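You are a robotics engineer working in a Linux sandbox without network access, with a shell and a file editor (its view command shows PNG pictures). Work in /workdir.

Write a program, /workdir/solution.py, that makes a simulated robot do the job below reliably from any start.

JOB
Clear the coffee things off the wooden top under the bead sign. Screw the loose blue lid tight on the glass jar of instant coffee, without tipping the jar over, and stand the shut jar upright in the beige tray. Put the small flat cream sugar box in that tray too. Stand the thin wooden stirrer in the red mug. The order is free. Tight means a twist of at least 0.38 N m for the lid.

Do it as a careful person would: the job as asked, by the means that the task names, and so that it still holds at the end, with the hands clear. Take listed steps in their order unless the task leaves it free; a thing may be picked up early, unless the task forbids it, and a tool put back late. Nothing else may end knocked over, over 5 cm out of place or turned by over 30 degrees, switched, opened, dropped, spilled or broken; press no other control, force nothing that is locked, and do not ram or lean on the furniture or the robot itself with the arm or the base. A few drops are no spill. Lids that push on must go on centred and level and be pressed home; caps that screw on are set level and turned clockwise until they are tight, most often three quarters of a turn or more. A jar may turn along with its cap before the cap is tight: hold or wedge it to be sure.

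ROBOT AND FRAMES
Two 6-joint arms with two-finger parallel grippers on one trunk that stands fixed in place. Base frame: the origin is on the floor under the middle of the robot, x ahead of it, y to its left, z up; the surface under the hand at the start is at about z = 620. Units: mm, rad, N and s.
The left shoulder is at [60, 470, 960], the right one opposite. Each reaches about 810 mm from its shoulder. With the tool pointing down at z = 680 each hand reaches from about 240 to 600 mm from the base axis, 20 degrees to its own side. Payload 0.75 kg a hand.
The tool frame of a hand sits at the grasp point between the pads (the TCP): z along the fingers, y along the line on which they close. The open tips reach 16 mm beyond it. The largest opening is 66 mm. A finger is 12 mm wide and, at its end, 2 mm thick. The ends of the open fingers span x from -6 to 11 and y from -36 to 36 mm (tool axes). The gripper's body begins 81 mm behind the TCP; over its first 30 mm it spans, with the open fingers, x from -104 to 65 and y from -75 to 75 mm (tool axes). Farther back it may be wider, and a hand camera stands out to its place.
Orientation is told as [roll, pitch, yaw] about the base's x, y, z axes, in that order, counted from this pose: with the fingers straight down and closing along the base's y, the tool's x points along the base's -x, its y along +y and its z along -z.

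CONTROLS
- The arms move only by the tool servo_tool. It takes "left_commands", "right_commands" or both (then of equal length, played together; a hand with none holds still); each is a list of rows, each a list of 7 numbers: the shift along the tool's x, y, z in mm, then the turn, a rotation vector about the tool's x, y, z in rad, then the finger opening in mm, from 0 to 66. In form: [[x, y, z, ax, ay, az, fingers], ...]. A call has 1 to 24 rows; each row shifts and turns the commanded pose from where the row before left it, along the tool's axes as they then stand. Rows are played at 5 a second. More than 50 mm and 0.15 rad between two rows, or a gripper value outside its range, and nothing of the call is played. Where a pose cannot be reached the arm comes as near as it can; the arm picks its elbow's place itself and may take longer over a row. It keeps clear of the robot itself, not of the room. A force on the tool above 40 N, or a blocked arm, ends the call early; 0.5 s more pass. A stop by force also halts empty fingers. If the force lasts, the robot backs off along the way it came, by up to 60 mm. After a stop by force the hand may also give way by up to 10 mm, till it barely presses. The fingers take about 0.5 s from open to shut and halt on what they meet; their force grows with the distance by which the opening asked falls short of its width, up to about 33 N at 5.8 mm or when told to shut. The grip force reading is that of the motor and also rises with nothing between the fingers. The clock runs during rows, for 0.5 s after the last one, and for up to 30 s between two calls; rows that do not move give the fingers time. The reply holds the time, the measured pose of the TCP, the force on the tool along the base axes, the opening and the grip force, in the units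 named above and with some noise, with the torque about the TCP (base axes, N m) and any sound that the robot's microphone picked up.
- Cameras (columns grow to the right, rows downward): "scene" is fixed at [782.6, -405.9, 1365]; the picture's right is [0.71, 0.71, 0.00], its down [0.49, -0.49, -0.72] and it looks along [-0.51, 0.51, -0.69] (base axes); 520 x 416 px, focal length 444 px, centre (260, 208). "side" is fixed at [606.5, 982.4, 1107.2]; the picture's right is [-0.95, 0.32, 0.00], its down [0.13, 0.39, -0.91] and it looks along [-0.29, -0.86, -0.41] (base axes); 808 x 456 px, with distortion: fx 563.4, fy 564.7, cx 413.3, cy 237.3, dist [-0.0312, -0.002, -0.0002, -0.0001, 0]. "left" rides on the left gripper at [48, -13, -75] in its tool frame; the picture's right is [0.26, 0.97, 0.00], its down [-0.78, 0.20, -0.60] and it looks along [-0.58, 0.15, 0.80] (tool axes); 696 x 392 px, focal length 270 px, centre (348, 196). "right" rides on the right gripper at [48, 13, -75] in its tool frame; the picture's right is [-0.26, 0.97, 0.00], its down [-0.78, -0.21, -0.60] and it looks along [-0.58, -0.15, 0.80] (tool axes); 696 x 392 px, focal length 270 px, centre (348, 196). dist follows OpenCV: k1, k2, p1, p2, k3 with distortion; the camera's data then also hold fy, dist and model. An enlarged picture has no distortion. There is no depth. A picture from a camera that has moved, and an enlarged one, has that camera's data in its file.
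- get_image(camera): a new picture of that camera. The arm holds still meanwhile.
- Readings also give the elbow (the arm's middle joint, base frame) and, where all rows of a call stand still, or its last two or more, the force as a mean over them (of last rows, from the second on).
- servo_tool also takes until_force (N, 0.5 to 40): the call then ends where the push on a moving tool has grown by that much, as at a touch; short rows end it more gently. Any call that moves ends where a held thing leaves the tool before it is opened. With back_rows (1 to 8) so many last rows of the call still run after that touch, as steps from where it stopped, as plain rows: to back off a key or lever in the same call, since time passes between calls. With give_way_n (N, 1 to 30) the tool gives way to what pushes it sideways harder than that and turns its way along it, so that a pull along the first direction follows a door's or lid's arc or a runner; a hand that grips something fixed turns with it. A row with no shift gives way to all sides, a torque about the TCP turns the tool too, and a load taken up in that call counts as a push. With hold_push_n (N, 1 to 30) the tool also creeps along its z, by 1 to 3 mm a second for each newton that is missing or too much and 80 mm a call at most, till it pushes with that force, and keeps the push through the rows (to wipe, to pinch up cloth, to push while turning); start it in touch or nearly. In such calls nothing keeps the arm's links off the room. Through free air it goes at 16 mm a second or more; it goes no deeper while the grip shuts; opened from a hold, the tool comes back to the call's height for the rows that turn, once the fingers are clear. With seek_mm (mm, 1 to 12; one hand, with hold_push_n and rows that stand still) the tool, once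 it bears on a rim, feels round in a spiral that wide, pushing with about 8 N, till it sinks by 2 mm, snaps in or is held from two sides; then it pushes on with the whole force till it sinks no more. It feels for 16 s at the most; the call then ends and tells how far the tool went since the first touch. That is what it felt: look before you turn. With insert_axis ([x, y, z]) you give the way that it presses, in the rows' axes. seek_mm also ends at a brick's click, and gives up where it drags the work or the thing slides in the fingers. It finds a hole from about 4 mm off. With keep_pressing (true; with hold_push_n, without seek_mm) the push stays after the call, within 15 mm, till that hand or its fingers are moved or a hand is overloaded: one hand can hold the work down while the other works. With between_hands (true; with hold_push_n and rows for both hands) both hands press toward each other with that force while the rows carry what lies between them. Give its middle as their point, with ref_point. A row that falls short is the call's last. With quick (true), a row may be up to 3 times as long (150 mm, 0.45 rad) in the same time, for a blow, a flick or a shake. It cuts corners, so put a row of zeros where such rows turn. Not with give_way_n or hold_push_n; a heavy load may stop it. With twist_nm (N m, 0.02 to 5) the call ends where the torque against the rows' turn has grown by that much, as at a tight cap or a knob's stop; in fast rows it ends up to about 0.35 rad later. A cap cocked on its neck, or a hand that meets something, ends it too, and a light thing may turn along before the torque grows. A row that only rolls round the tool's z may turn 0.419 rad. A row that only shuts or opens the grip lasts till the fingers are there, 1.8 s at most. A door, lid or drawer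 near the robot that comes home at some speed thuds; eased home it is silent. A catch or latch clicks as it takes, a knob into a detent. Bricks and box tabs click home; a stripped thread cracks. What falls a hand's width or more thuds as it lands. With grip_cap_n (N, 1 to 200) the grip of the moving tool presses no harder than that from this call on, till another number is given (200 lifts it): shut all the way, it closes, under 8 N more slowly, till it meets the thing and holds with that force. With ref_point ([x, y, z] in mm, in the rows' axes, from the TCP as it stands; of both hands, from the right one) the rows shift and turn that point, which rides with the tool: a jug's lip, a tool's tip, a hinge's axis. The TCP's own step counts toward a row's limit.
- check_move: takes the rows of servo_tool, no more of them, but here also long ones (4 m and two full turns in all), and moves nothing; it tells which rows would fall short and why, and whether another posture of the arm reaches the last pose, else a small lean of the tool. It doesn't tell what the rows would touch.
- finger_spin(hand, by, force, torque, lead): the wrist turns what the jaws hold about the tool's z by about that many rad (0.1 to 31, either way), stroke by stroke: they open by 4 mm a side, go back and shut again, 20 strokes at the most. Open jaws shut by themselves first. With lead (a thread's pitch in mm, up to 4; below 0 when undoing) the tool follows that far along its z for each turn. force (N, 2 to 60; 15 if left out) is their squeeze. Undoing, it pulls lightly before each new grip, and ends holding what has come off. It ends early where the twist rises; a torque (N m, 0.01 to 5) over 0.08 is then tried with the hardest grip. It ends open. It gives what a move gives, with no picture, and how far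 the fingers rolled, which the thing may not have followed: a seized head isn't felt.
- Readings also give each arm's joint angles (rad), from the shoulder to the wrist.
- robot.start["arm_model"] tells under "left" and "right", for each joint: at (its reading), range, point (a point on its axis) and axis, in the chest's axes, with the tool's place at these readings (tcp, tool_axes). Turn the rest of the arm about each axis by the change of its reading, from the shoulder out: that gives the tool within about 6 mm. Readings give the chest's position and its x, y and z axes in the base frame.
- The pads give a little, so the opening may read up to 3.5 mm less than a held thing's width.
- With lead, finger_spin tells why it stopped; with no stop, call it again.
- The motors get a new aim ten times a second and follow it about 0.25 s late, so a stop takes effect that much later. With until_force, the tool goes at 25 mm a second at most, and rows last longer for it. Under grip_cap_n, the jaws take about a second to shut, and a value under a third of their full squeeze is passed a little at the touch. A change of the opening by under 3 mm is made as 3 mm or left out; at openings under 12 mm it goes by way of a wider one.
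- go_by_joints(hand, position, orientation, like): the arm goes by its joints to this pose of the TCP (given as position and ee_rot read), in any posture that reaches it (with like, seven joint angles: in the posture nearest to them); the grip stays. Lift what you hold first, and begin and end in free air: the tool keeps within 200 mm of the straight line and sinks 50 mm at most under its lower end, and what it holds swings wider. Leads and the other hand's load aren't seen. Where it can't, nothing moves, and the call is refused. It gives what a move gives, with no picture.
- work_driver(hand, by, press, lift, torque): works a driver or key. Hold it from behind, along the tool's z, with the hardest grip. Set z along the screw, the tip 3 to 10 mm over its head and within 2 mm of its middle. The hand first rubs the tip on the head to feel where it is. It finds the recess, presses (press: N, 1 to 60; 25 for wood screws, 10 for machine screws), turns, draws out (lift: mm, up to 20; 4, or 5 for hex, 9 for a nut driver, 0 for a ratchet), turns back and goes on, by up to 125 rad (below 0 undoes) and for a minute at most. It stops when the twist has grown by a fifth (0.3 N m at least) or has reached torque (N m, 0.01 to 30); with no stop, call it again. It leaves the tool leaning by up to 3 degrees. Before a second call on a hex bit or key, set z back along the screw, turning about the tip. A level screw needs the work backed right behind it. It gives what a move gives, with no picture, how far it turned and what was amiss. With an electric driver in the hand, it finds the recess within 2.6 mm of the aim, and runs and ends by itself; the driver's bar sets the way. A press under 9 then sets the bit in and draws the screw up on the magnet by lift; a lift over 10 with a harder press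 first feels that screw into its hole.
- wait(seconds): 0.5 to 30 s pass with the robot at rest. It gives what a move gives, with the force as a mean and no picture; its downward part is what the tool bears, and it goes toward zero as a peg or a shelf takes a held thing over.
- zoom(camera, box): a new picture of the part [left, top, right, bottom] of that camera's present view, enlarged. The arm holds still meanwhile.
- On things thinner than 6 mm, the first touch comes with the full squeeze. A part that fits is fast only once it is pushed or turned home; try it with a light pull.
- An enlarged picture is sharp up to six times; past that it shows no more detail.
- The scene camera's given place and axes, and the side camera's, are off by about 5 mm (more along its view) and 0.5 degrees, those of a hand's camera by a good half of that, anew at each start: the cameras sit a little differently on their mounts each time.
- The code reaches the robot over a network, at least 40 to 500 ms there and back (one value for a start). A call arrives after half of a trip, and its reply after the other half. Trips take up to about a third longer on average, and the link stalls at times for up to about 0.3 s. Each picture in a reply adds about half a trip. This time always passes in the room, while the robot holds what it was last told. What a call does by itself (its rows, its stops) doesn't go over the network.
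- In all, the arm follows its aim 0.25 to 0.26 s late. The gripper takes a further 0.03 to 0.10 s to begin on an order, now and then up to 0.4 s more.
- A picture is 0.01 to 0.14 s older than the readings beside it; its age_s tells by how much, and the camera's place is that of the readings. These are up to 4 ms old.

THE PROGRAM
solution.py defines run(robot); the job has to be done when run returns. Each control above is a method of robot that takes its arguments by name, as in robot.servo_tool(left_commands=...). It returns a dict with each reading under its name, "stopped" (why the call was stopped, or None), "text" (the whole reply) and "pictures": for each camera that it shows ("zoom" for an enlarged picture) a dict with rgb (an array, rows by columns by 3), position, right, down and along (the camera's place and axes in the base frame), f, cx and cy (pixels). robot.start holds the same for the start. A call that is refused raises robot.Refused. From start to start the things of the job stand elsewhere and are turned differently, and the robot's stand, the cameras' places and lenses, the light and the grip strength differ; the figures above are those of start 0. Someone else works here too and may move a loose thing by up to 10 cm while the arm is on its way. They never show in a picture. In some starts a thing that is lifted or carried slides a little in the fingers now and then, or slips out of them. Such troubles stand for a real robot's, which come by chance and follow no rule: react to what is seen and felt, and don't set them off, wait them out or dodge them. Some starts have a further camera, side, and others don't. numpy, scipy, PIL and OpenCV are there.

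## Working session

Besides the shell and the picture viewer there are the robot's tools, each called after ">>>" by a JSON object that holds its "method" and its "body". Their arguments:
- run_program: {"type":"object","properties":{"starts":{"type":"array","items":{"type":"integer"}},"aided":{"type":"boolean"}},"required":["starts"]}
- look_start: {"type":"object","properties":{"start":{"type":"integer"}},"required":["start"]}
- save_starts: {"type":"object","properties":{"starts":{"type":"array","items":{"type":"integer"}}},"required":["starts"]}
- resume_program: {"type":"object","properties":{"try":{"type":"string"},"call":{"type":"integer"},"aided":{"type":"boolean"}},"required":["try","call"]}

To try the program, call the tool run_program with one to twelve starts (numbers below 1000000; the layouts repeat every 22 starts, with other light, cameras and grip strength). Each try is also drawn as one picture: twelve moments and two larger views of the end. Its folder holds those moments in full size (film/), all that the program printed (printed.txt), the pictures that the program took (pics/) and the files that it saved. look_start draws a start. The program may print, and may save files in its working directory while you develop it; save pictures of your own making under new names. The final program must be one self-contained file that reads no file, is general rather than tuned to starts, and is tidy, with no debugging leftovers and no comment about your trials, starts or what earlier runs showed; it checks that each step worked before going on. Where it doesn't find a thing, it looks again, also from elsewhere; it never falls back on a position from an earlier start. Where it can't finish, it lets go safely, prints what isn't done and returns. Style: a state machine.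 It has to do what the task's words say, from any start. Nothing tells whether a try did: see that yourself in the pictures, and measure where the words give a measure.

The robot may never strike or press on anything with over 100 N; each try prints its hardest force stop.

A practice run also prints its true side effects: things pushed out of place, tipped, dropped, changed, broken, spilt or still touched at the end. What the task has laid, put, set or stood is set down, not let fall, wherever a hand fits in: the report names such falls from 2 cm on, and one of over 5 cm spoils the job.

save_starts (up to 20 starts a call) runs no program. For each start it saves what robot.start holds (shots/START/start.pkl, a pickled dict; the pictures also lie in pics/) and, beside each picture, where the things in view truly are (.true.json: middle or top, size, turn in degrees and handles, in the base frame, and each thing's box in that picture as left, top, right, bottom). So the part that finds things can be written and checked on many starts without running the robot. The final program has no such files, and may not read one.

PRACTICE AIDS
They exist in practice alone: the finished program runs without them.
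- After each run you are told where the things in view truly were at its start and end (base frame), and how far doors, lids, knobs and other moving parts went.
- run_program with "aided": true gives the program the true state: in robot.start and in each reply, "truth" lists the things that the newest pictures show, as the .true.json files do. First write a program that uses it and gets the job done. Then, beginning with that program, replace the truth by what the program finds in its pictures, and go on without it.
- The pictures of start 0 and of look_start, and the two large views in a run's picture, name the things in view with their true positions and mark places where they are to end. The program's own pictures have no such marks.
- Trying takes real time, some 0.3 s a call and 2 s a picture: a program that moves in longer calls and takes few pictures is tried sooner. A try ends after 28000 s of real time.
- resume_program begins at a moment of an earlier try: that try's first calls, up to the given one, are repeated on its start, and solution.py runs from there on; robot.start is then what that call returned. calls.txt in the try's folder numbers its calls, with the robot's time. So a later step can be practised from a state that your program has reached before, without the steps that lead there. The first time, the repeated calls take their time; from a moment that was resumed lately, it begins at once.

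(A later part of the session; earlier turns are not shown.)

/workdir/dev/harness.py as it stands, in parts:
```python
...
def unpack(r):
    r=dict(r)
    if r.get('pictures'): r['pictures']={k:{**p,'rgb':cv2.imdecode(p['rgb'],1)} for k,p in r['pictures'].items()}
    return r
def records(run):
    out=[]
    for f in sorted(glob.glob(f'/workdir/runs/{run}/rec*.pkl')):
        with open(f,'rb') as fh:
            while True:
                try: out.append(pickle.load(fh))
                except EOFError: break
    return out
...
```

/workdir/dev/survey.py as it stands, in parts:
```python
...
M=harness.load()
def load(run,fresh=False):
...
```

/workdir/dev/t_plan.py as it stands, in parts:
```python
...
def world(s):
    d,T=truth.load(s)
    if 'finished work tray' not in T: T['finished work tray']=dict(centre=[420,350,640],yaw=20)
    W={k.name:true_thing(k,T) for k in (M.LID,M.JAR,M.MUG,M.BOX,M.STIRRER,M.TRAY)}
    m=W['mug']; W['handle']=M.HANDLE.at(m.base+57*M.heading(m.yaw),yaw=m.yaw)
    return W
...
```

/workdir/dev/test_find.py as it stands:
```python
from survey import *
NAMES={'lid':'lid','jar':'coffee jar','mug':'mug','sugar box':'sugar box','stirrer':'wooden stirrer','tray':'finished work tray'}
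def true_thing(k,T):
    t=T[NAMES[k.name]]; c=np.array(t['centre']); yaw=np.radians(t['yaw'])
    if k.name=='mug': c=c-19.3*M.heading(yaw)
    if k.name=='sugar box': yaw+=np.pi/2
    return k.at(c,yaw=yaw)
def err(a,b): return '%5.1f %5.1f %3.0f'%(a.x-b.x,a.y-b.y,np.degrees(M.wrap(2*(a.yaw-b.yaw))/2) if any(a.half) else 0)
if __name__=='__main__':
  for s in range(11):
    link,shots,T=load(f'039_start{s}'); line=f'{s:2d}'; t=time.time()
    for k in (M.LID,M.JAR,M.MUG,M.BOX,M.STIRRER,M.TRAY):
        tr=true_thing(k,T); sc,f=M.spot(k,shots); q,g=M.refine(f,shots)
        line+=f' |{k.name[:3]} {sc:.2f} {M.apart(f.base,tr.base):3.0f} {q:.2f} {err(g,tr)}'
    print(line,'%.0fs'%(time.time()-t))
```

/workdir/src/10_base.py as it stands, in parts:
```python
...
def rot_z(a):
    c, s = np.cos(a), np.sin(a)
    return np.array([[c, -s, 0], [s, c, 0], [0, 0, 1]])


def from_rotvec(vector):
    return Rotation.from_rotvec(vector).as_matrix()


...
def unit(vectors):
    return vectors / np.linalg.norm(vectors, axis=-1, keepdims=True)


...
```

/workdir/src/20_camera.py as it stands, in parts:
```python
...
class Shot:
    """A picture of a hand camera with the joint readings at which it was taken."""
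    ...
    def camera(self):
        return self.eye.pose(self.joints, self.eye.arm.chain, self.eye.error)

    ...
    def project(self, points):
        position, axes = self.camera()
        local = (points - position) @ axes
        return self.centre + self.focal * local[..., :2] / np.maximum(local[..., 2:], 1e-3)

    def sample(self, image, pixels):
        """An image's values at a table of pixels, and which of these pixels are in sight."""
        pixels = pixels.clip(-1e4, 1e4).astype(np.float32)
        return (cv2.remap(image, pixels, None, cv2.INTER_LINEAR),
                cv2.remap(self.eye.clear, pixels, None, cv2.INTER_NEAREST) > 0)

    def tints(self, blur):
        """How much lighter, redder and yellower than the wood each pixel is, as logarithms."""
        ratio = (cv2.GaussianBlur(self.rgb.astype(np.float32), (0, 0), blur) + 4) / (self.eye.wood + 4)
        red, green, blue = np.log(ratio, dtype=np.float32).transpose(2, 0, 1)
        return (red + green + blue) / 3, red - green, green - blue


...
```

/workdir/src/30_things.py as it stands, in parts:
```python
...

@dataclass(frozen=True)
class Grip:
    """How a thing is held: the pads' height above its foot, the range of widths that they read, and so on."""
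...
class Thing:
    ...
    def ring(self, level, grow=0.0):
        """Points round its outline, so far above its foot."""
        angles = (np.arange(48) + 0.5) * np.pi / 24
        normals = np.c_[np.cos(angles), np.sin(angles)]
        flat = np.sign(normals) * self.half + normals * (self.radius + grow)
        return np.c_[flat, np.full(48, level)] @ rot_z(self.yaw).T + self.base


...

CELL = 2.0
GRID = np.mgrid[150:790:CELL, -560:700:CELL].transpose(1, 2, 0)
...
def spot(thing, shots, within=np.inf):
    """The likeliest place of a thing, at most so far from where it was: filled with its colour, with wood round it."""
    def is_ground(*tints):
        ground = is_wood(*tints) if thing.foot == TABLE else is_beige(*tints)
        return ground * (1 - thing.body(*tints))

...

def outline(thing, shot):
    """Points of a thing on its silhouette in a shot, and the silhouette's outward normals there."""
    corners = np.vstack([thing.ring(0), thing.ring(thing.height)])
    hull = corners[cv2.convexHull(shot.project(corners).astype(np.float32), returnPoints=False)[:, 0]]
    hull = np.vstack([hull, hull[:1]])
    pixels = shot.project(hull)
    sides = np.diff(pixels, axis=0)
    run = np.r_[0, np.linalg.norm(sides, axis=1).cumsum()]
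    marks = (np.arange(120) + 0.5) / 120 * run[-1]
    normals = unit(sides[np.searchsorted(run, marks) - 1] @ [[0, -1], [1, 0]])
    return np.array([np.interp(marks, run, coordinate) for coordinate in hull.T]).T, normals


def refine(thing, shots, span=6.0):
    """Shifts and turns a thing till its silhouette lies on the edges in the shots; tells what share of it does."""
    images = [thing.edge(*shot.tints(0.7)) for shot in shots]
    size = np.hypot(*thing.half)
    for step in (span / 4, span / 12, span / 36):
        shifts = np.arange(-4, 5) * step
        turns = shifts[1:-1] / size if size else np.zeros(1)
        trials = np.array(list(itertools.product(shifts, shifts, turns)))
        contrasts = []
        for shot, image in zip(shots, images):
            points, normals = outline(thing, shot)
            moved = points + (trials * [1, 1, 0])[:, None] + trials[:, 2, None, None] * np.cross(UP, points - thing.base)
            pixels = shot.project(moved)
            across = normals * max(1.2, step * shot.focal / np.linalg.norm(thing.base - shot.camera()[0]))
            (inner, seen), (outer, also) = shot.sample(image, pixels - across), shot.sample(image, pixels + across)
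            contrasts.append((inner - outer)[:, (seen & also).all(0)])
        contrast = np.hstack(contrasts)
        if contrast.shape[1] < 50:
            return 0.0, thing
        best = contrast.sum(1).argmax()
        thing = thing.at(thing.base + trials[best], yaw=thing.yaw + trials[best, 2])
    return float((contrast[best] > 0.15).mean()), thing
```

View /workdir/dev/t0.png

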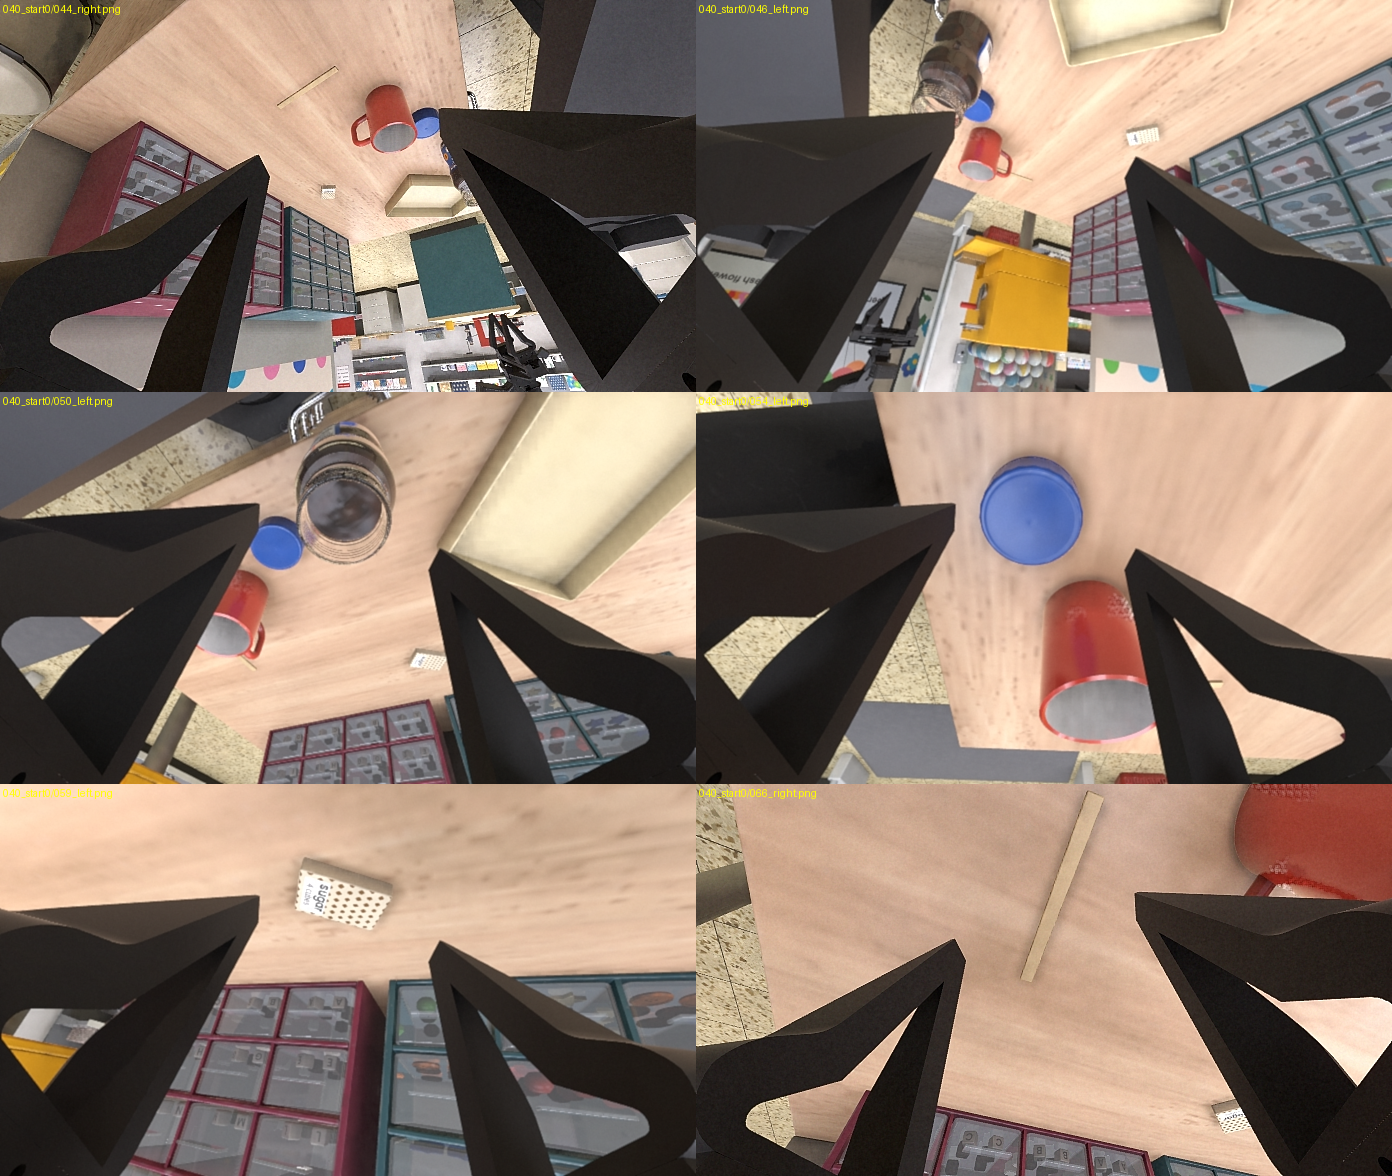

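View /workdir/dev/t.png

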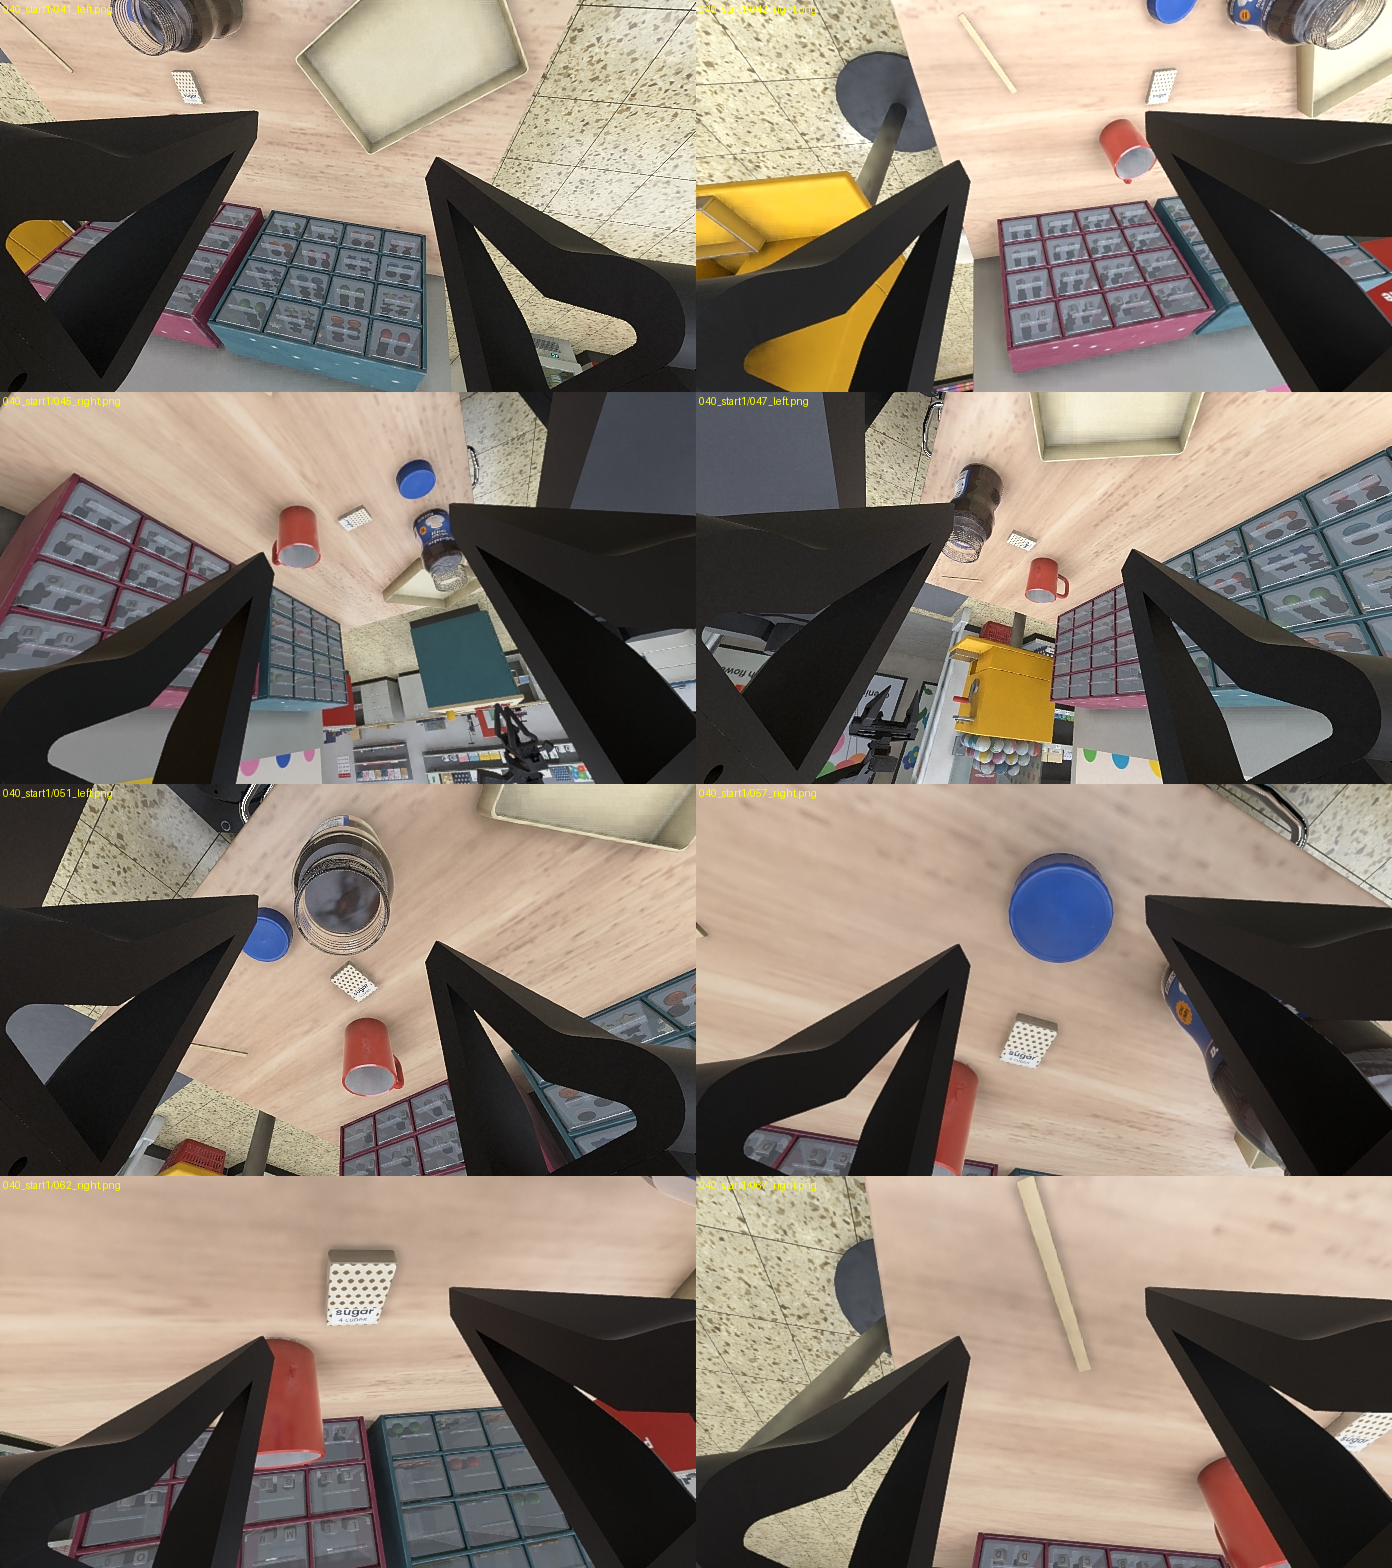

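View /workdir/start0/pics/000_scene.png

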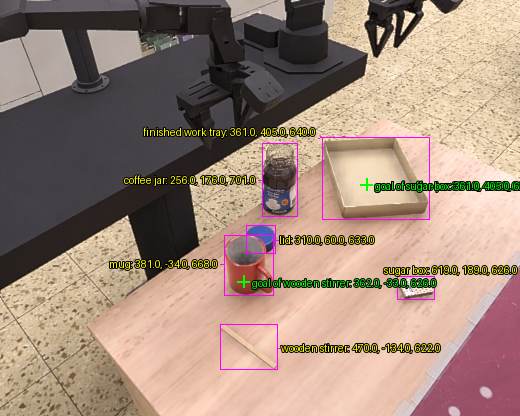

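```bash
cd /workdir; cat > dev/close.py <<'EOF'
from survey import *
import cv2
from test_find import true_thing, err
KINDS=(M.LID,M.JAR,M.MUG,M.BOX,M.STIRRER,M.TRAY)
def later_shots(run,link,skip=16):
    out=[]; n=0
    for i,(name,kw,r) in enumerate(harness.records(run)):
        if name not in('get_image','zoom','start') and not isinstance(r,str): link.reply=r
        if name in('get_image',) and kw['camera'] in('left','right'):
            n+=1
            if n>skip:
                arm=getattr(link,kw['camera']); out.append((i,M.Shot(arm.eye,harness.unpack(r)['pictures'][kw['camera']])))
    return out
def crop(shot,point,half=70,zoom=4,draw=()):
    c=shot.project(np.array(point)); x0,y0=int(c[0])-half,int(c[1])-half
    A=np.array([[zoom,0,-(x0)*zoom+ (zoom-1)/2],[0,zoom,-(y0)*zoom+(zoom-1)/2]],float)
    im=cv2.warpAffine(shot.rgb,A,(2*half*zoom,2*half*zoom),flags=cv2.INTER_CUBIC)
    for pts,col in draw:
        for p in shot.project(pts)@A[:,:2].T+A[:,2]:
            if np.abs(p).max()<1e4: cv2.circle(im,(int(round(p[0])),int(round(p[1]))),1,col,-1)
    return im
def sheet(ims,cols,f='/workdir/dev/t.png'):
    ims=list(ims); ims+=[np.zeros_like(ims[0])]*(-len(ims)%cols)
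    cv2.imwrite(f,np.vstack([np.hstack(ims[i:i+cols]) for i in range(0,len(ims),cols)])[...,::-1])
def world(run):
    link,shots,T=load(run); f=f'/workdir/runs/{run}/W.pkl'
    if not os.path.exists(f): pickle.dump({k.name:(t.x,t.y,t.yaw) for k in KINDS for t in [M.refine(M.spot(k,shots)[1],shots)[1]]},open(f,'wb'))
    P=pickle.load(open(f,'rb')); W={k.name:k.at(P[k.name],yaw=P[k.name][2]) for k in KINDS}
    return link,shots,T,W
if __name__=='__main__':
    ims=[]
    for s in range(6):
        run=f'040_start{s}'; link,shots,T,W=world(run); L=later_shots(run,link)
        j=W['jar']; sh=L[2][1]
        print(s,[ (k.name[:3],err(W[k.name],true_thing(k,T))) for k in KINDS])
        ims.append(crop(sh,j.base+[0,0,130],half=75,zoom=3,draw=[(j.ring(163,-10)[::2],(0,255,0)),(j.ring(111)[::2],(255,0,0))]))
    sheet(ims,3)
EOF
cd dev; python3 close.py
```

```text
040_start0 pairs 4651 share 0.83 t 5.0
    left [-10.2   4.6  -0.7  22.3  13.3 -49.9] [0.1 1.2 1.1] [-2. -1.] [-1.2  0.9  1. ] [ 3.7 -4.4  0.7]
    right [ -6.7  -1.2   0.8  35.   -6.9 -21.8] [-0.1 -1.2  2.2] [ 4. -2.] [-2.7 -1.5  0.9] [-3.5  4.1 -0.2]Traceback (most recent call last):
  File "/workdir/dev/close.py", line 35, in <module>
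    print(s,[ (k.name[:3],err(W[k.name],true_thing(k,T))) for k in KINDS])
                                        ~~~~~~~~~~^^^^^
  File "/workdir/dev/test_find.py", line 4, in true_thing
    t=T[NAMES[k.name]]; c=np.array(t['centre']); yaw=np.radians(t['yaw'])
      ~^^^^^^^^^^^^^^^
KeyError: 'lid'
```

View /workdir/dev/t.png

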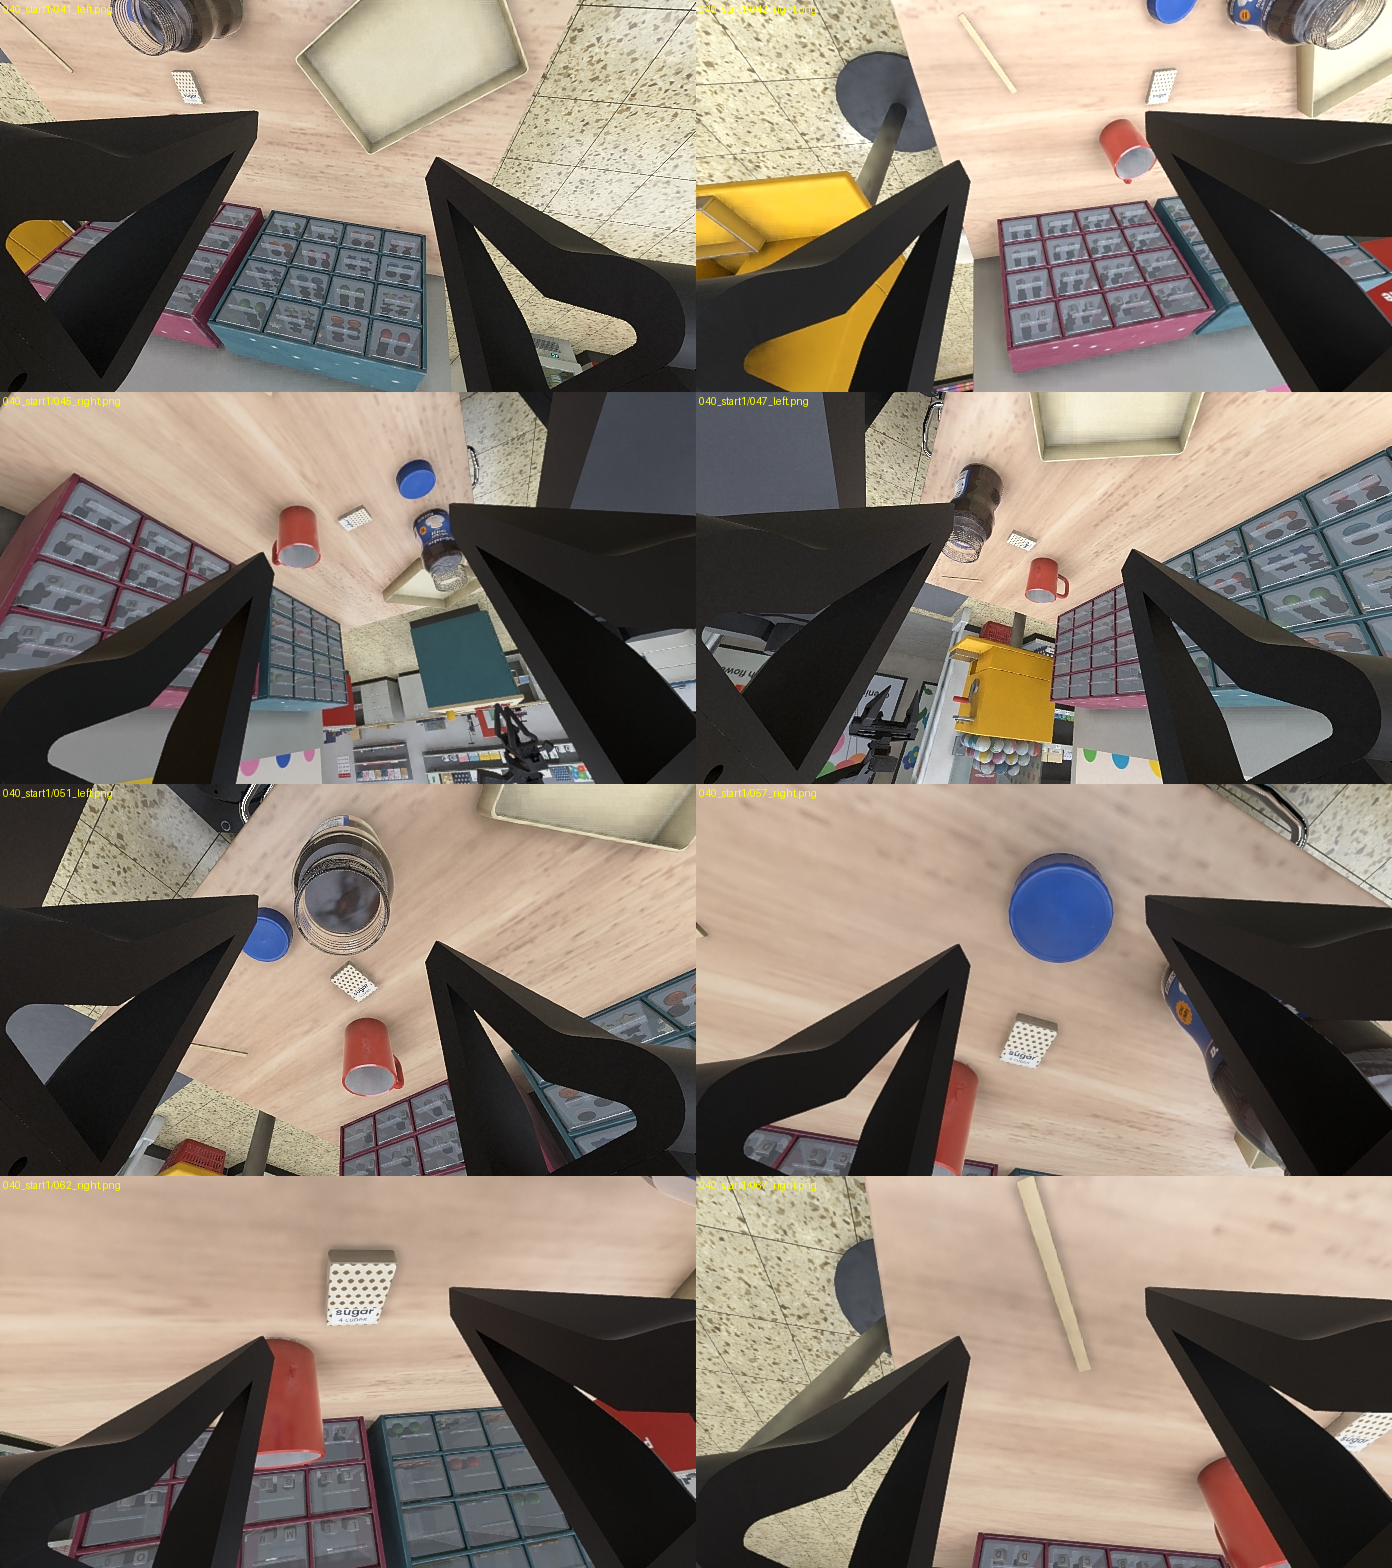

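```bash
cd /workdir/dev; python3 - <<'EOF'
s=open('close.py').read()
s=s.replace("link,shots,T=load(run); f=","link,shots,T=load(run); T=T or TR.load(int(run.split('start')[1])%22)[1]; f=").replace("import cv2\n","import cv2, truth as TR\n")
s=s.replace("for k in KINDS])\n        ims","for k in KINDS[:5]])\n        ims")
open('close.py','w').write(s)
EOF
python3 close.py
```

```text
0 [('lid', ' -1.0   1.0   0'), ('jar', ' -3.0   0.5   0'), ('mug', '  0.6   3.2   0'), ('sug', ' -2.2   2.5   2'), ('sti', '  0.8   2.2  -0')]
040_start1 pairs 6065 share 0.86 t 5.7
    left [-24.5  -0.1  -1.1  49.7  50.   46.5] [ 0.7  1.3 -0.1] [1. 1.] [-1.4  1.  -0.3] [ 1.2 -0.2 -0.8]
    right [ 2.9 -3.1  1.8 24.9 -9.5 29.2] [-0.7 -1.3  0.3] [ 2. -2.] [-1.7 -3.8  4.3] [ 1.4 -0.9  0.9]
1 [('lid', ' -3.2   0.3   0'), ('jar', ' -5.5  -2.3   0'), ('mug', '  0.1   4.2   0'), ('sug', ' -4.3   2.0   1'), ('sti', ' -0.5   1.7   0')]
040_start2 pairs 5152 share 0.86 t 5.1
    left [ -3.1  -5.5  -0.7  12.  -14.  -13. ] [ 0.5  0.1 -0.3] [6. 4.] [-0.9  1.9  2. ] [ 4.   1.4 -0. ]
    right [ 18.3   1.8  -1.4 -59.3 -30.9 -82.9] [-0.5 -0.1  1.5] [1. 5.] [ 3.9 -1.3  2.1] [ 6.5  4.  -1. ]
2 [('lid', '  5.0  -2.7   0'), ('jar', '  6.3  -1.0   0'), ('mug', '  7.5  -2.5   0'), ('sug', '  4.0  -1.5   0'), ('sti', '  5.0  -2.7  -0')]
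040_start3 pairs 5682 share 0.89 t 5.4
    left [ 33.5   5.2   6.2 -54.2 -36.1 -57.8] [-1.3  0.1  1.3] [-8. -4.] [-1.7  4.   1.5] [ 5.5 -4.9  0.4]
    right [-19.9 -15.    7.   27.5  68.9   4.1] [ 1.3 -0.1 -1.9] [ 0. -2.] [-1.3  0.1  3.7] [-4.3  0.4 -0. ]
3 [('lid', ' -4.3  -0.7   0'), ('jar', ' -3.0   0.7   0'), ('mug', '-10.0  -5.4   0'), ('sug', ' -2.5  -4.0  -1'), ('sti', ' -9.2  -1.7  -1')]
040_start4 pairs 5368 share 0.84 t 5.2
    left [-0.6 13.2 -7.6 23.   3.9 27.3] [-0.3 -1.  -3.9] [-9. -0.] [ 1.1  1.6 -3.4] [-3.1  2.  -0.6]
    right [-11.8   7.   -3.2  18.   -3.3  20.5] [ 0.3  1.  -4.8] [ 3. -2.] [3.9 0.4 1.5] [-0.9 -3.1  0.4]
4 [('lid', '  0.8  -0.7   0'), ('jar', ' -0.5  -3.2   0'), ('mug', ' -1.1  -2.3   0'), ('sug', '  2.3   0.2  -1'), ('sti', ' -0.8   2.8   0')]
040_start5 pairs 5078 share 0.79 t 5.2
    left [ 21.2   0.5  -7.  -16.5 -32.8  39.3] [-0.4 -2.3  1.5] [11. -1.] [-1.5  0.1  0.3] [-0.  -4.8 -0.6]
    right [  6.4  -0.    3.6 -72.8  38.2   1.6] [0.4 2.3 3.4] [ 5. 12.] [-0.5 -0.9 -2. ] [-1.9 -3.4  0.1]
5 [('lid', ' -2.0  -5.8   0'), ('jar', ' -1.8  -4.3   0'), ('mug', ' -4.0  -8.7   0'), ('sug', ' -2.2  -7.2  -0'), ('sti', ' -6.0  -5.8  -1')]
```

View /workdir/dev/t.png

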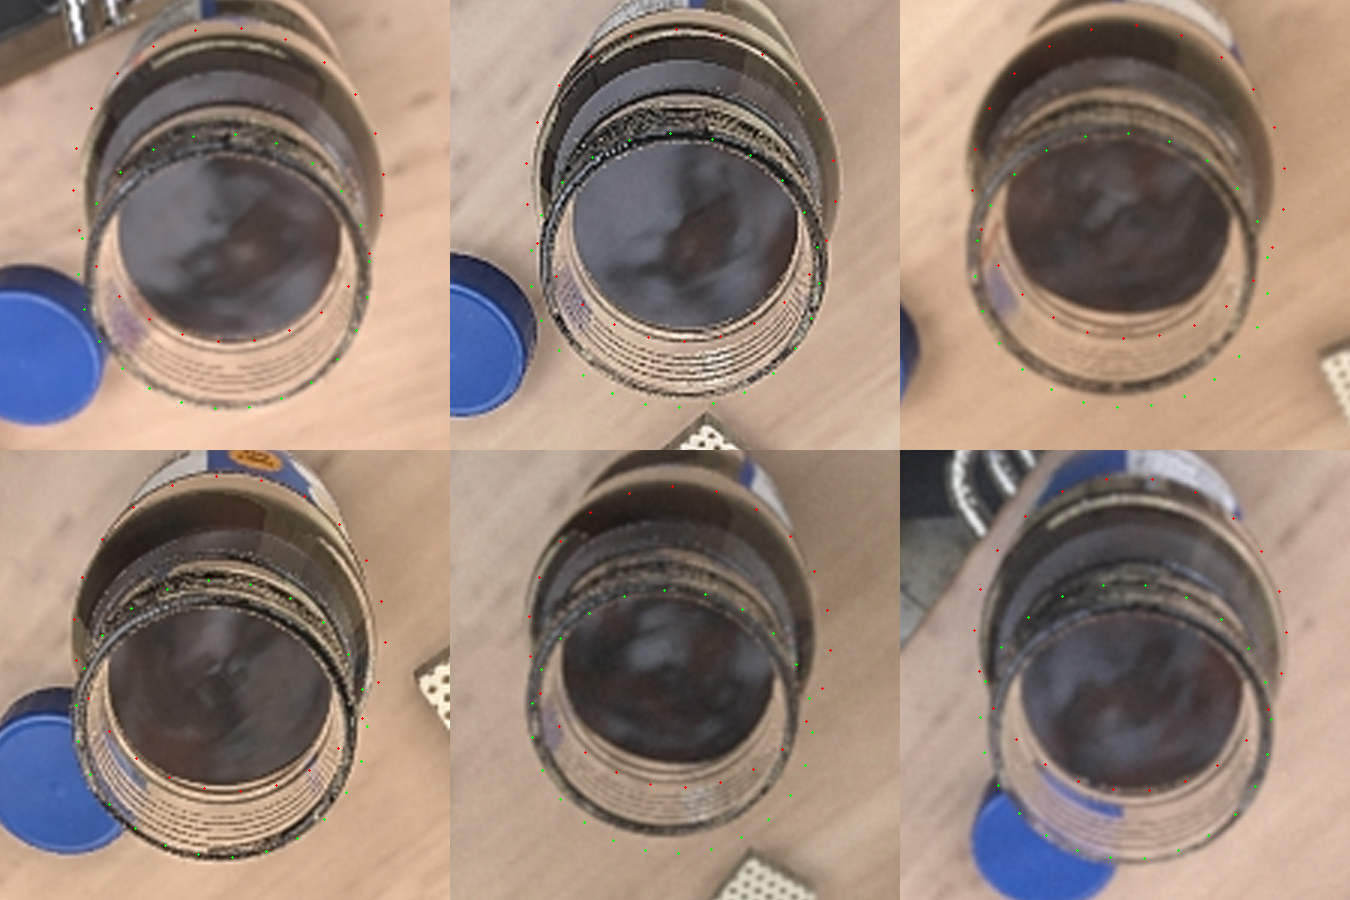

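```bash
cd /workdir/dev; cat > t_close2.py <<'EOF'
from close import *
ims=[]; 
for s in range(6):
    run=f'040_start{s}'; link,shots,T,W=world(run); L=[sh for i,sh in later_shots(run,link)]
    for name,half,z in (('sugar box',56,3),('tray',168,1)):
        t=W[name]
        def rate(sh):
            p=sh.project(t.base); return np.linalg.norm(sh.camera()[0]-t.base)+1e3*(not(100<p[0]<600 and 20<p[1]<170))
        sh=min(L+shots,key=rate)
        ims.append(crop(sh,t.base+[0,0,t.height/2],half=half,zoom=z,draw=[(M.outline(t,sh)[0][::3],(0,160,0))]))
sheet(ims,4)
EOF
python3 t_close2.py
```

```text
(no output)
```

View /workdir/dev/t.png

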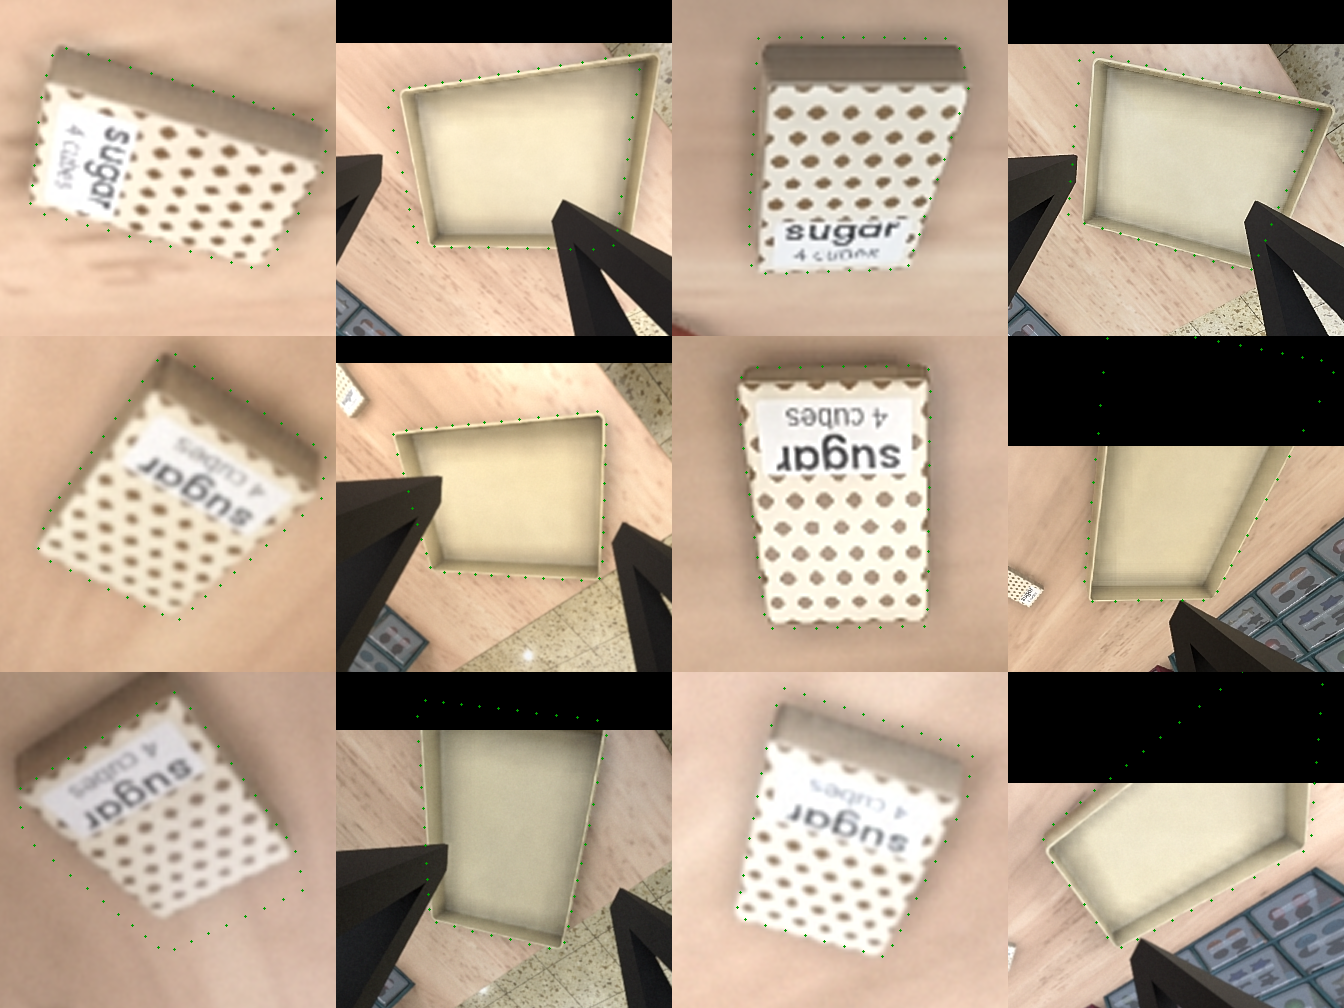

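```bash
cd /workdir; python3 - <<'EOF'
s=open('src/30_things.py').read()
a=s.index('@dataclass(frozen=True)\nclass Grip'); b=s.index('CELL = 2.0')
s=s[:a]+'''def is_dark(light, red, yellow):
    return -light


@dataclass(frozen=True)
class Look:
    """How a thing shows in a picture."""
    body: object                        # rates the pixels that may belong to it
    edge: object                        # rates the pixels along its outline
    depth: float                        # that outline reaches so far down from its top
    inset: float = 0.0                  # and lies so far inside its footprint
    weights: tuple = (1, 0, -1)         # for the ratings just inside, on and just outside the outline


@dataclass(frozen=True)
class Grip:
    """How a thing is held: the pads' height above its foot, the range of widths that they read, and so on."""
    height: float
    widths: tuple
    force: float = 200.0
    weight: float = 0.0
    opening: float = OPEN


@dataclass(frozen=True)
class Thing:
    """A prism over a rectangle with rounded corners: half its straight sides, and the corners' radius."""
    name: str
    half: tuple
    radius: float
    height: float
    look: Look = None
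    grip: Grip = None
    x: float = 0.0
    y: float = 0.0
    foot: float = TABLE
    roll: float = 0.0
    pitch: float = 0.0
    yaw: float = 0.0

    @property
    def base(self):
        return np.array([self.x, self.y, self.foot])

    @property
    def top(self):
        return np.array([self.x, self.y, self.foot + self.height])

    @property
    def axes(self):
        return from_rotvec([self.roll, self.pitch, 0]) @ rot_z(self.yaw)

    @property
    def is_round(self):
        return not any(self.half)

    @property
    def size(self):
        """Radius of the circle round its footprint."""
        return np.hypot(*self.half) + self.radius

    def at(self, point, **changes):
        return replace(self, x=float(point[0]), y=float(point[1]), **changes)

    def moved(self, by):
        """The thing after a small shift and turn about its foot, given as six numbers."""
        return self.at(self.base + by[:3], foot=self.foot + by[2],
                       roll=self.roll + by[3], pitch=self.pitch + by[4], yaw=self.yaw + by[5])

    def outside(self, points):
        """How far points lie outside its footprint; below zero inside."""
        beyond = np.abs((points[..., :2] - self.base[:2]) @ rot_z(self.yaw)[:2, :2]) - self.half
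        return np.linalg.norm(np.maximum(beyond, 0), axis=-1) + np.minimum(beyond.max(-1), 0) - self.radius

    def ring(self, level, inset=0.0):
        """Points round its corners, so far above its foot."""
        angles = (np.arange(48) + 0.5) * np.pi / 24
        normals = np.c_[np.cos(angles), np.sin(angles)]
        flat = np.sign(normals) * self.half + normals * (self.radius - inset)
        return np.c_[flat, np.full(48, level)] @ self.axes.T + self.base


LID = Thing("lid", (0, 0), 32.5, 26.0, Look(is_blue, is_blue, 26), Grip(14.5, (61, 65.3)))
JAR = Thing("jar", (0, 0), 40.0, 163.0, Look(is_coffee, is_dark, 0, 11.3, (-0.5, 1, -0.5)),
            Grip(152, (55, 64), weight=4.5))
MUG = Thing("mug", (0, 0), 39.0, 95.0, Look(is_mug, is_red, 95))
HANDLE = Thing("handle", (14, 0), 7.0, 85.0)
BOX = Thing("sugar box", (29, 19), 1.0, 12.0, Look(is_cream, is_cream, 0), Grip(9.5, (34, 63), force=7))
STIRRER = Thing("stirrer", (64, 4), 1.0, 4.0, Look(is_straw, is_straw, 4), Grip(6.5, (1.5, 12), force=15, opening=36))
TRAY = Thing("tray", (126, 96), 4.0, 40.0, Look(is_beige, is_beige, 40))
TRAY_WALL, TRAY_FLOOR, MUG_FLOOR = 8.0, TABLE + 2, TABLE + 6

'''+s[b:]
s=s.replace('thing.body','thing.look.body')
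a=s.index('def outline(')
s=s[:a]+'''def outline(thing, shot):
    """Points of a thing on its outline in a shot, and the outline's outward normals there."""
    corners = np.vstack([thing.ring(thing.height - down, thing.look.inset) for down in (0, thing.look.depth)])
    hull = corners[cv2.convexHull(shot.project(corners).astype(np.float32), returnPoints=False)[:, 0]]
    hull = np.vstack([hull, hull[:1]])
    sides = np.diff(shot.project(hull), axis=0)
    run = np.r_[0, np.linalg.norm(sides, axis=1).cumsum()]
    marks = (np.arange(120) + 0.5) / 120 * run[-1]
    normals = unit(sides[np.searchsorted(run, marks) - 1] @ [[0, -1], [1, 0]])
    return np.array([np.interp(marks, run, coordinate) for coordinate in hull.T]).T, normals


def refine(thing, shots, span=8.0, ways=None):
    """Moves a thing till its outline lies on the edges in the shots; tells what share of it does.

    The ways are the shifts and turns that it may make, each of about 1 mm; if not given, those on the table.
    """
    if ways is None:
        ways = np.eye(6)[:2] if thing.is_round else np.diag([1, 1, 0, 0, 0, 1 / thing.size])[[0, 1, 5]]
    images = [thing.look.edge(*shot.tints(0.7)) for shot in shots]
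    step = span / 4
    while step > 0.1:
        trials = np.array(list(itertools.product(np.arange(-4, 5) * step, repeat=len(ways)))) @ ways
        contrasts = []
        for shot, image in zip(shots, images):
            points, normals = outline(thing, shot)
            pixels = shot.project(points + trials[:, None, :3] + np.cross(trials[:, None, 3:], points - thing.base))
            scale = shot.focal / np.linalg.norm(thing.top - shot.camera()[0])
            across = normals * max(1.5, max(step, 2.0 if thing.look.inset else 0.0) * scale)
            ratings, seen = zip(*(shot.sample(image, pixels + side * across) for side in (-1, 0, 1)))
            contrasts.append(np.tensordot(thing.look.weights, ratings, 1)[:, np.all(seen, axis=(0, 1))])
        contrast = np.hstack(contrasts)
        if contrast.shape[1] < 40:
            return 0.0, thing
        best = contrast.sum(1).argmax()
        thing, step = thing.moved(trials[best]), step / 3
    return float((contrast[best] > 0.12).mean()), thing
'''
open('src/30_things.py','w').write(s)
EOF
cd dev; rm -f ../runs/040*/W.pkl; cat > t_fit.py <<'EOF'
from close import *
import sys
for s in range(6):
    run=f'040_start{s}'; link,shots,T,W=world(run); L=[sh for i,sh in later_shots(run,link)]
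    t=time.time(); q,W['tray']=M.refine(W['tray'],shots,24); tt=time.time()-t
    line=f'{s}'
    for k in KINDS:
        t=W[k.name]
        if k.name=='tray': line+=f' |tray {q:.2f} '+(err(t,true_thing(k,T)) if 'finished work tray' in T else '')+' %.1fs'%tt; continue
        line+=f' |{k.name[:3]} {M.refine(t,shots,2)[0]:.2f} {err(t,true_thing(k,T))}'
    print(line); line='    close:'
    for sh in L[2:]:
        c,ax=sh.camera(); k=min(W.values(),key=lambda t:np.linalg.norm(sh.project(t.top)-[348,90])+(1e3 if t.name in('mug','tray') else 0))
        q,g=M.refine(k,[sh],12); line+=f' |{sh.eye.arm.side[0]} {k.name[:3]} {q:.2f} {err(g,k)}'
        if k.name=='jar':
            for ins in (10.7,11.3,11.9):
                q,h=M.refine(M.replace(g,look=M.replace(g.look,inset=ins)),[sh],3,np.eye(6)[:3]); line+=' [%.1f]'%(h.foot-620)
    print(line)
EOF
python3 t_fit.py
```

```text
0 |lid 0.83  -1.1   1.3   0 |jar 0.32  -1.8  -1.6   0 |mug 0.76   0.5   2.9   0 |sug 0.99  -2.3   2.3   1 |sti 0.91   0.9   2.0  -0 |tray 0.71  -3.2   1.4   0 0.5s
    close: |l jar 0.78   0.0   2.1   0 [-4.0] [-2.0] [1.8] |l lid 0.62  -1.2   0.6   0 |l sug 0.72  -2.1  -0.9  -0 |r sti 1.00  -1.0   0.2   0
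1 |lid 0.75  -3.1   0.4   0 |jar 0.33  -4.8  -0.9   0 |mug 0.82   0.1   4.4   0 |sug 1.00  -4.1   2.1   1 |sti 1.00  -0.4   1.6   0 |tray 0.78  -8.3   1.4   0 0.4s
    close: |l jar 0.87  -0.3   0.7   0 [-4.0] [-2.8] [0.8] |r lid 0.55  -2.1   0.4   0 |r sug 0.78   0.2   0.7   0 |r sti 1.00  -0.1   0.6   0
2 |lid 0.82   4.9  -2.4   0 |jar 0.21   4.4  -6.1   0 |mug 0.81   7.4  -2.5   0 |sug 0.95   3.6  -1.7   0 |sti 0.97   5.0  -3.0  -0 |tray 0.75   3.1  -1.3   0 0.4s
    close: |l jar 0.57  -1.8   5.1   0 [0.2] [-4.0] [-0.8] |l sug 0.97  -0.8   0.3  -0 |r lid 0.57  -2.0   0.3   0 |r sti 0.98   1.6  -0.1   0
3 |lid 0.69  -4.2  -1.1   0 |jar 0.25  -3.0   0.0   0 |mug 0.74  -7.1  -6.2   0 |sug 0.99  -2.3  -3.4  -1 |sti 1.00  -9.1  -1.8  -1 |tray 0.61   1.0  -5.3  -1 0.5s
    close: |l jar 0.70  -0.4  -2.0   0 [-4.0] [-3.8] [-0.2] |l sug 0.87  -0.4  -0.7   0 |r lid 0.86   1.4   2.4   0 |r sti 1.00   4.2  -1.1  -0
4 |lid 0.60   0.9  -0.9   0 |jar 0.10  -5.4  -2.2   0 |mug 0.78  -0.9  -2.0   0 |sug 0.81  -3.6  -4.1  -1 |sti 0.98  -0.8   2.7   0 |tray 0.69  -0.7  -4.6  -0 0.5s
    close: |l jar 0.43  -6.0   8.8   0 [-1.8] [-4.0] [-4.0] |r lid 0.38  -5.2  -1.7   0 |r sug 0.47   1.2  -4.7   1 |r sti 0.93  -0.4  -1.6  -0
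5 |lid 0.90  -2.0  -5.8   0 |jar 0.24   0.7  -5.7   0 |mug 0.82  -4.2  -8.7   0 |sug 0.96  -2.0  -8.1  -1 |sti 0.98  -6.1  -6.0  -1 |tray 0.64  0.5s
    close: |l jar 0.68  -0.3  -0.1   0 [-2.5] [-1.0] [1.5] |l sug 0.91  -0.2  -0.6   1 |r lid 0.56  -1.8  -0.6   0 |r sti 0.81  -0.1   6.3  -1
```

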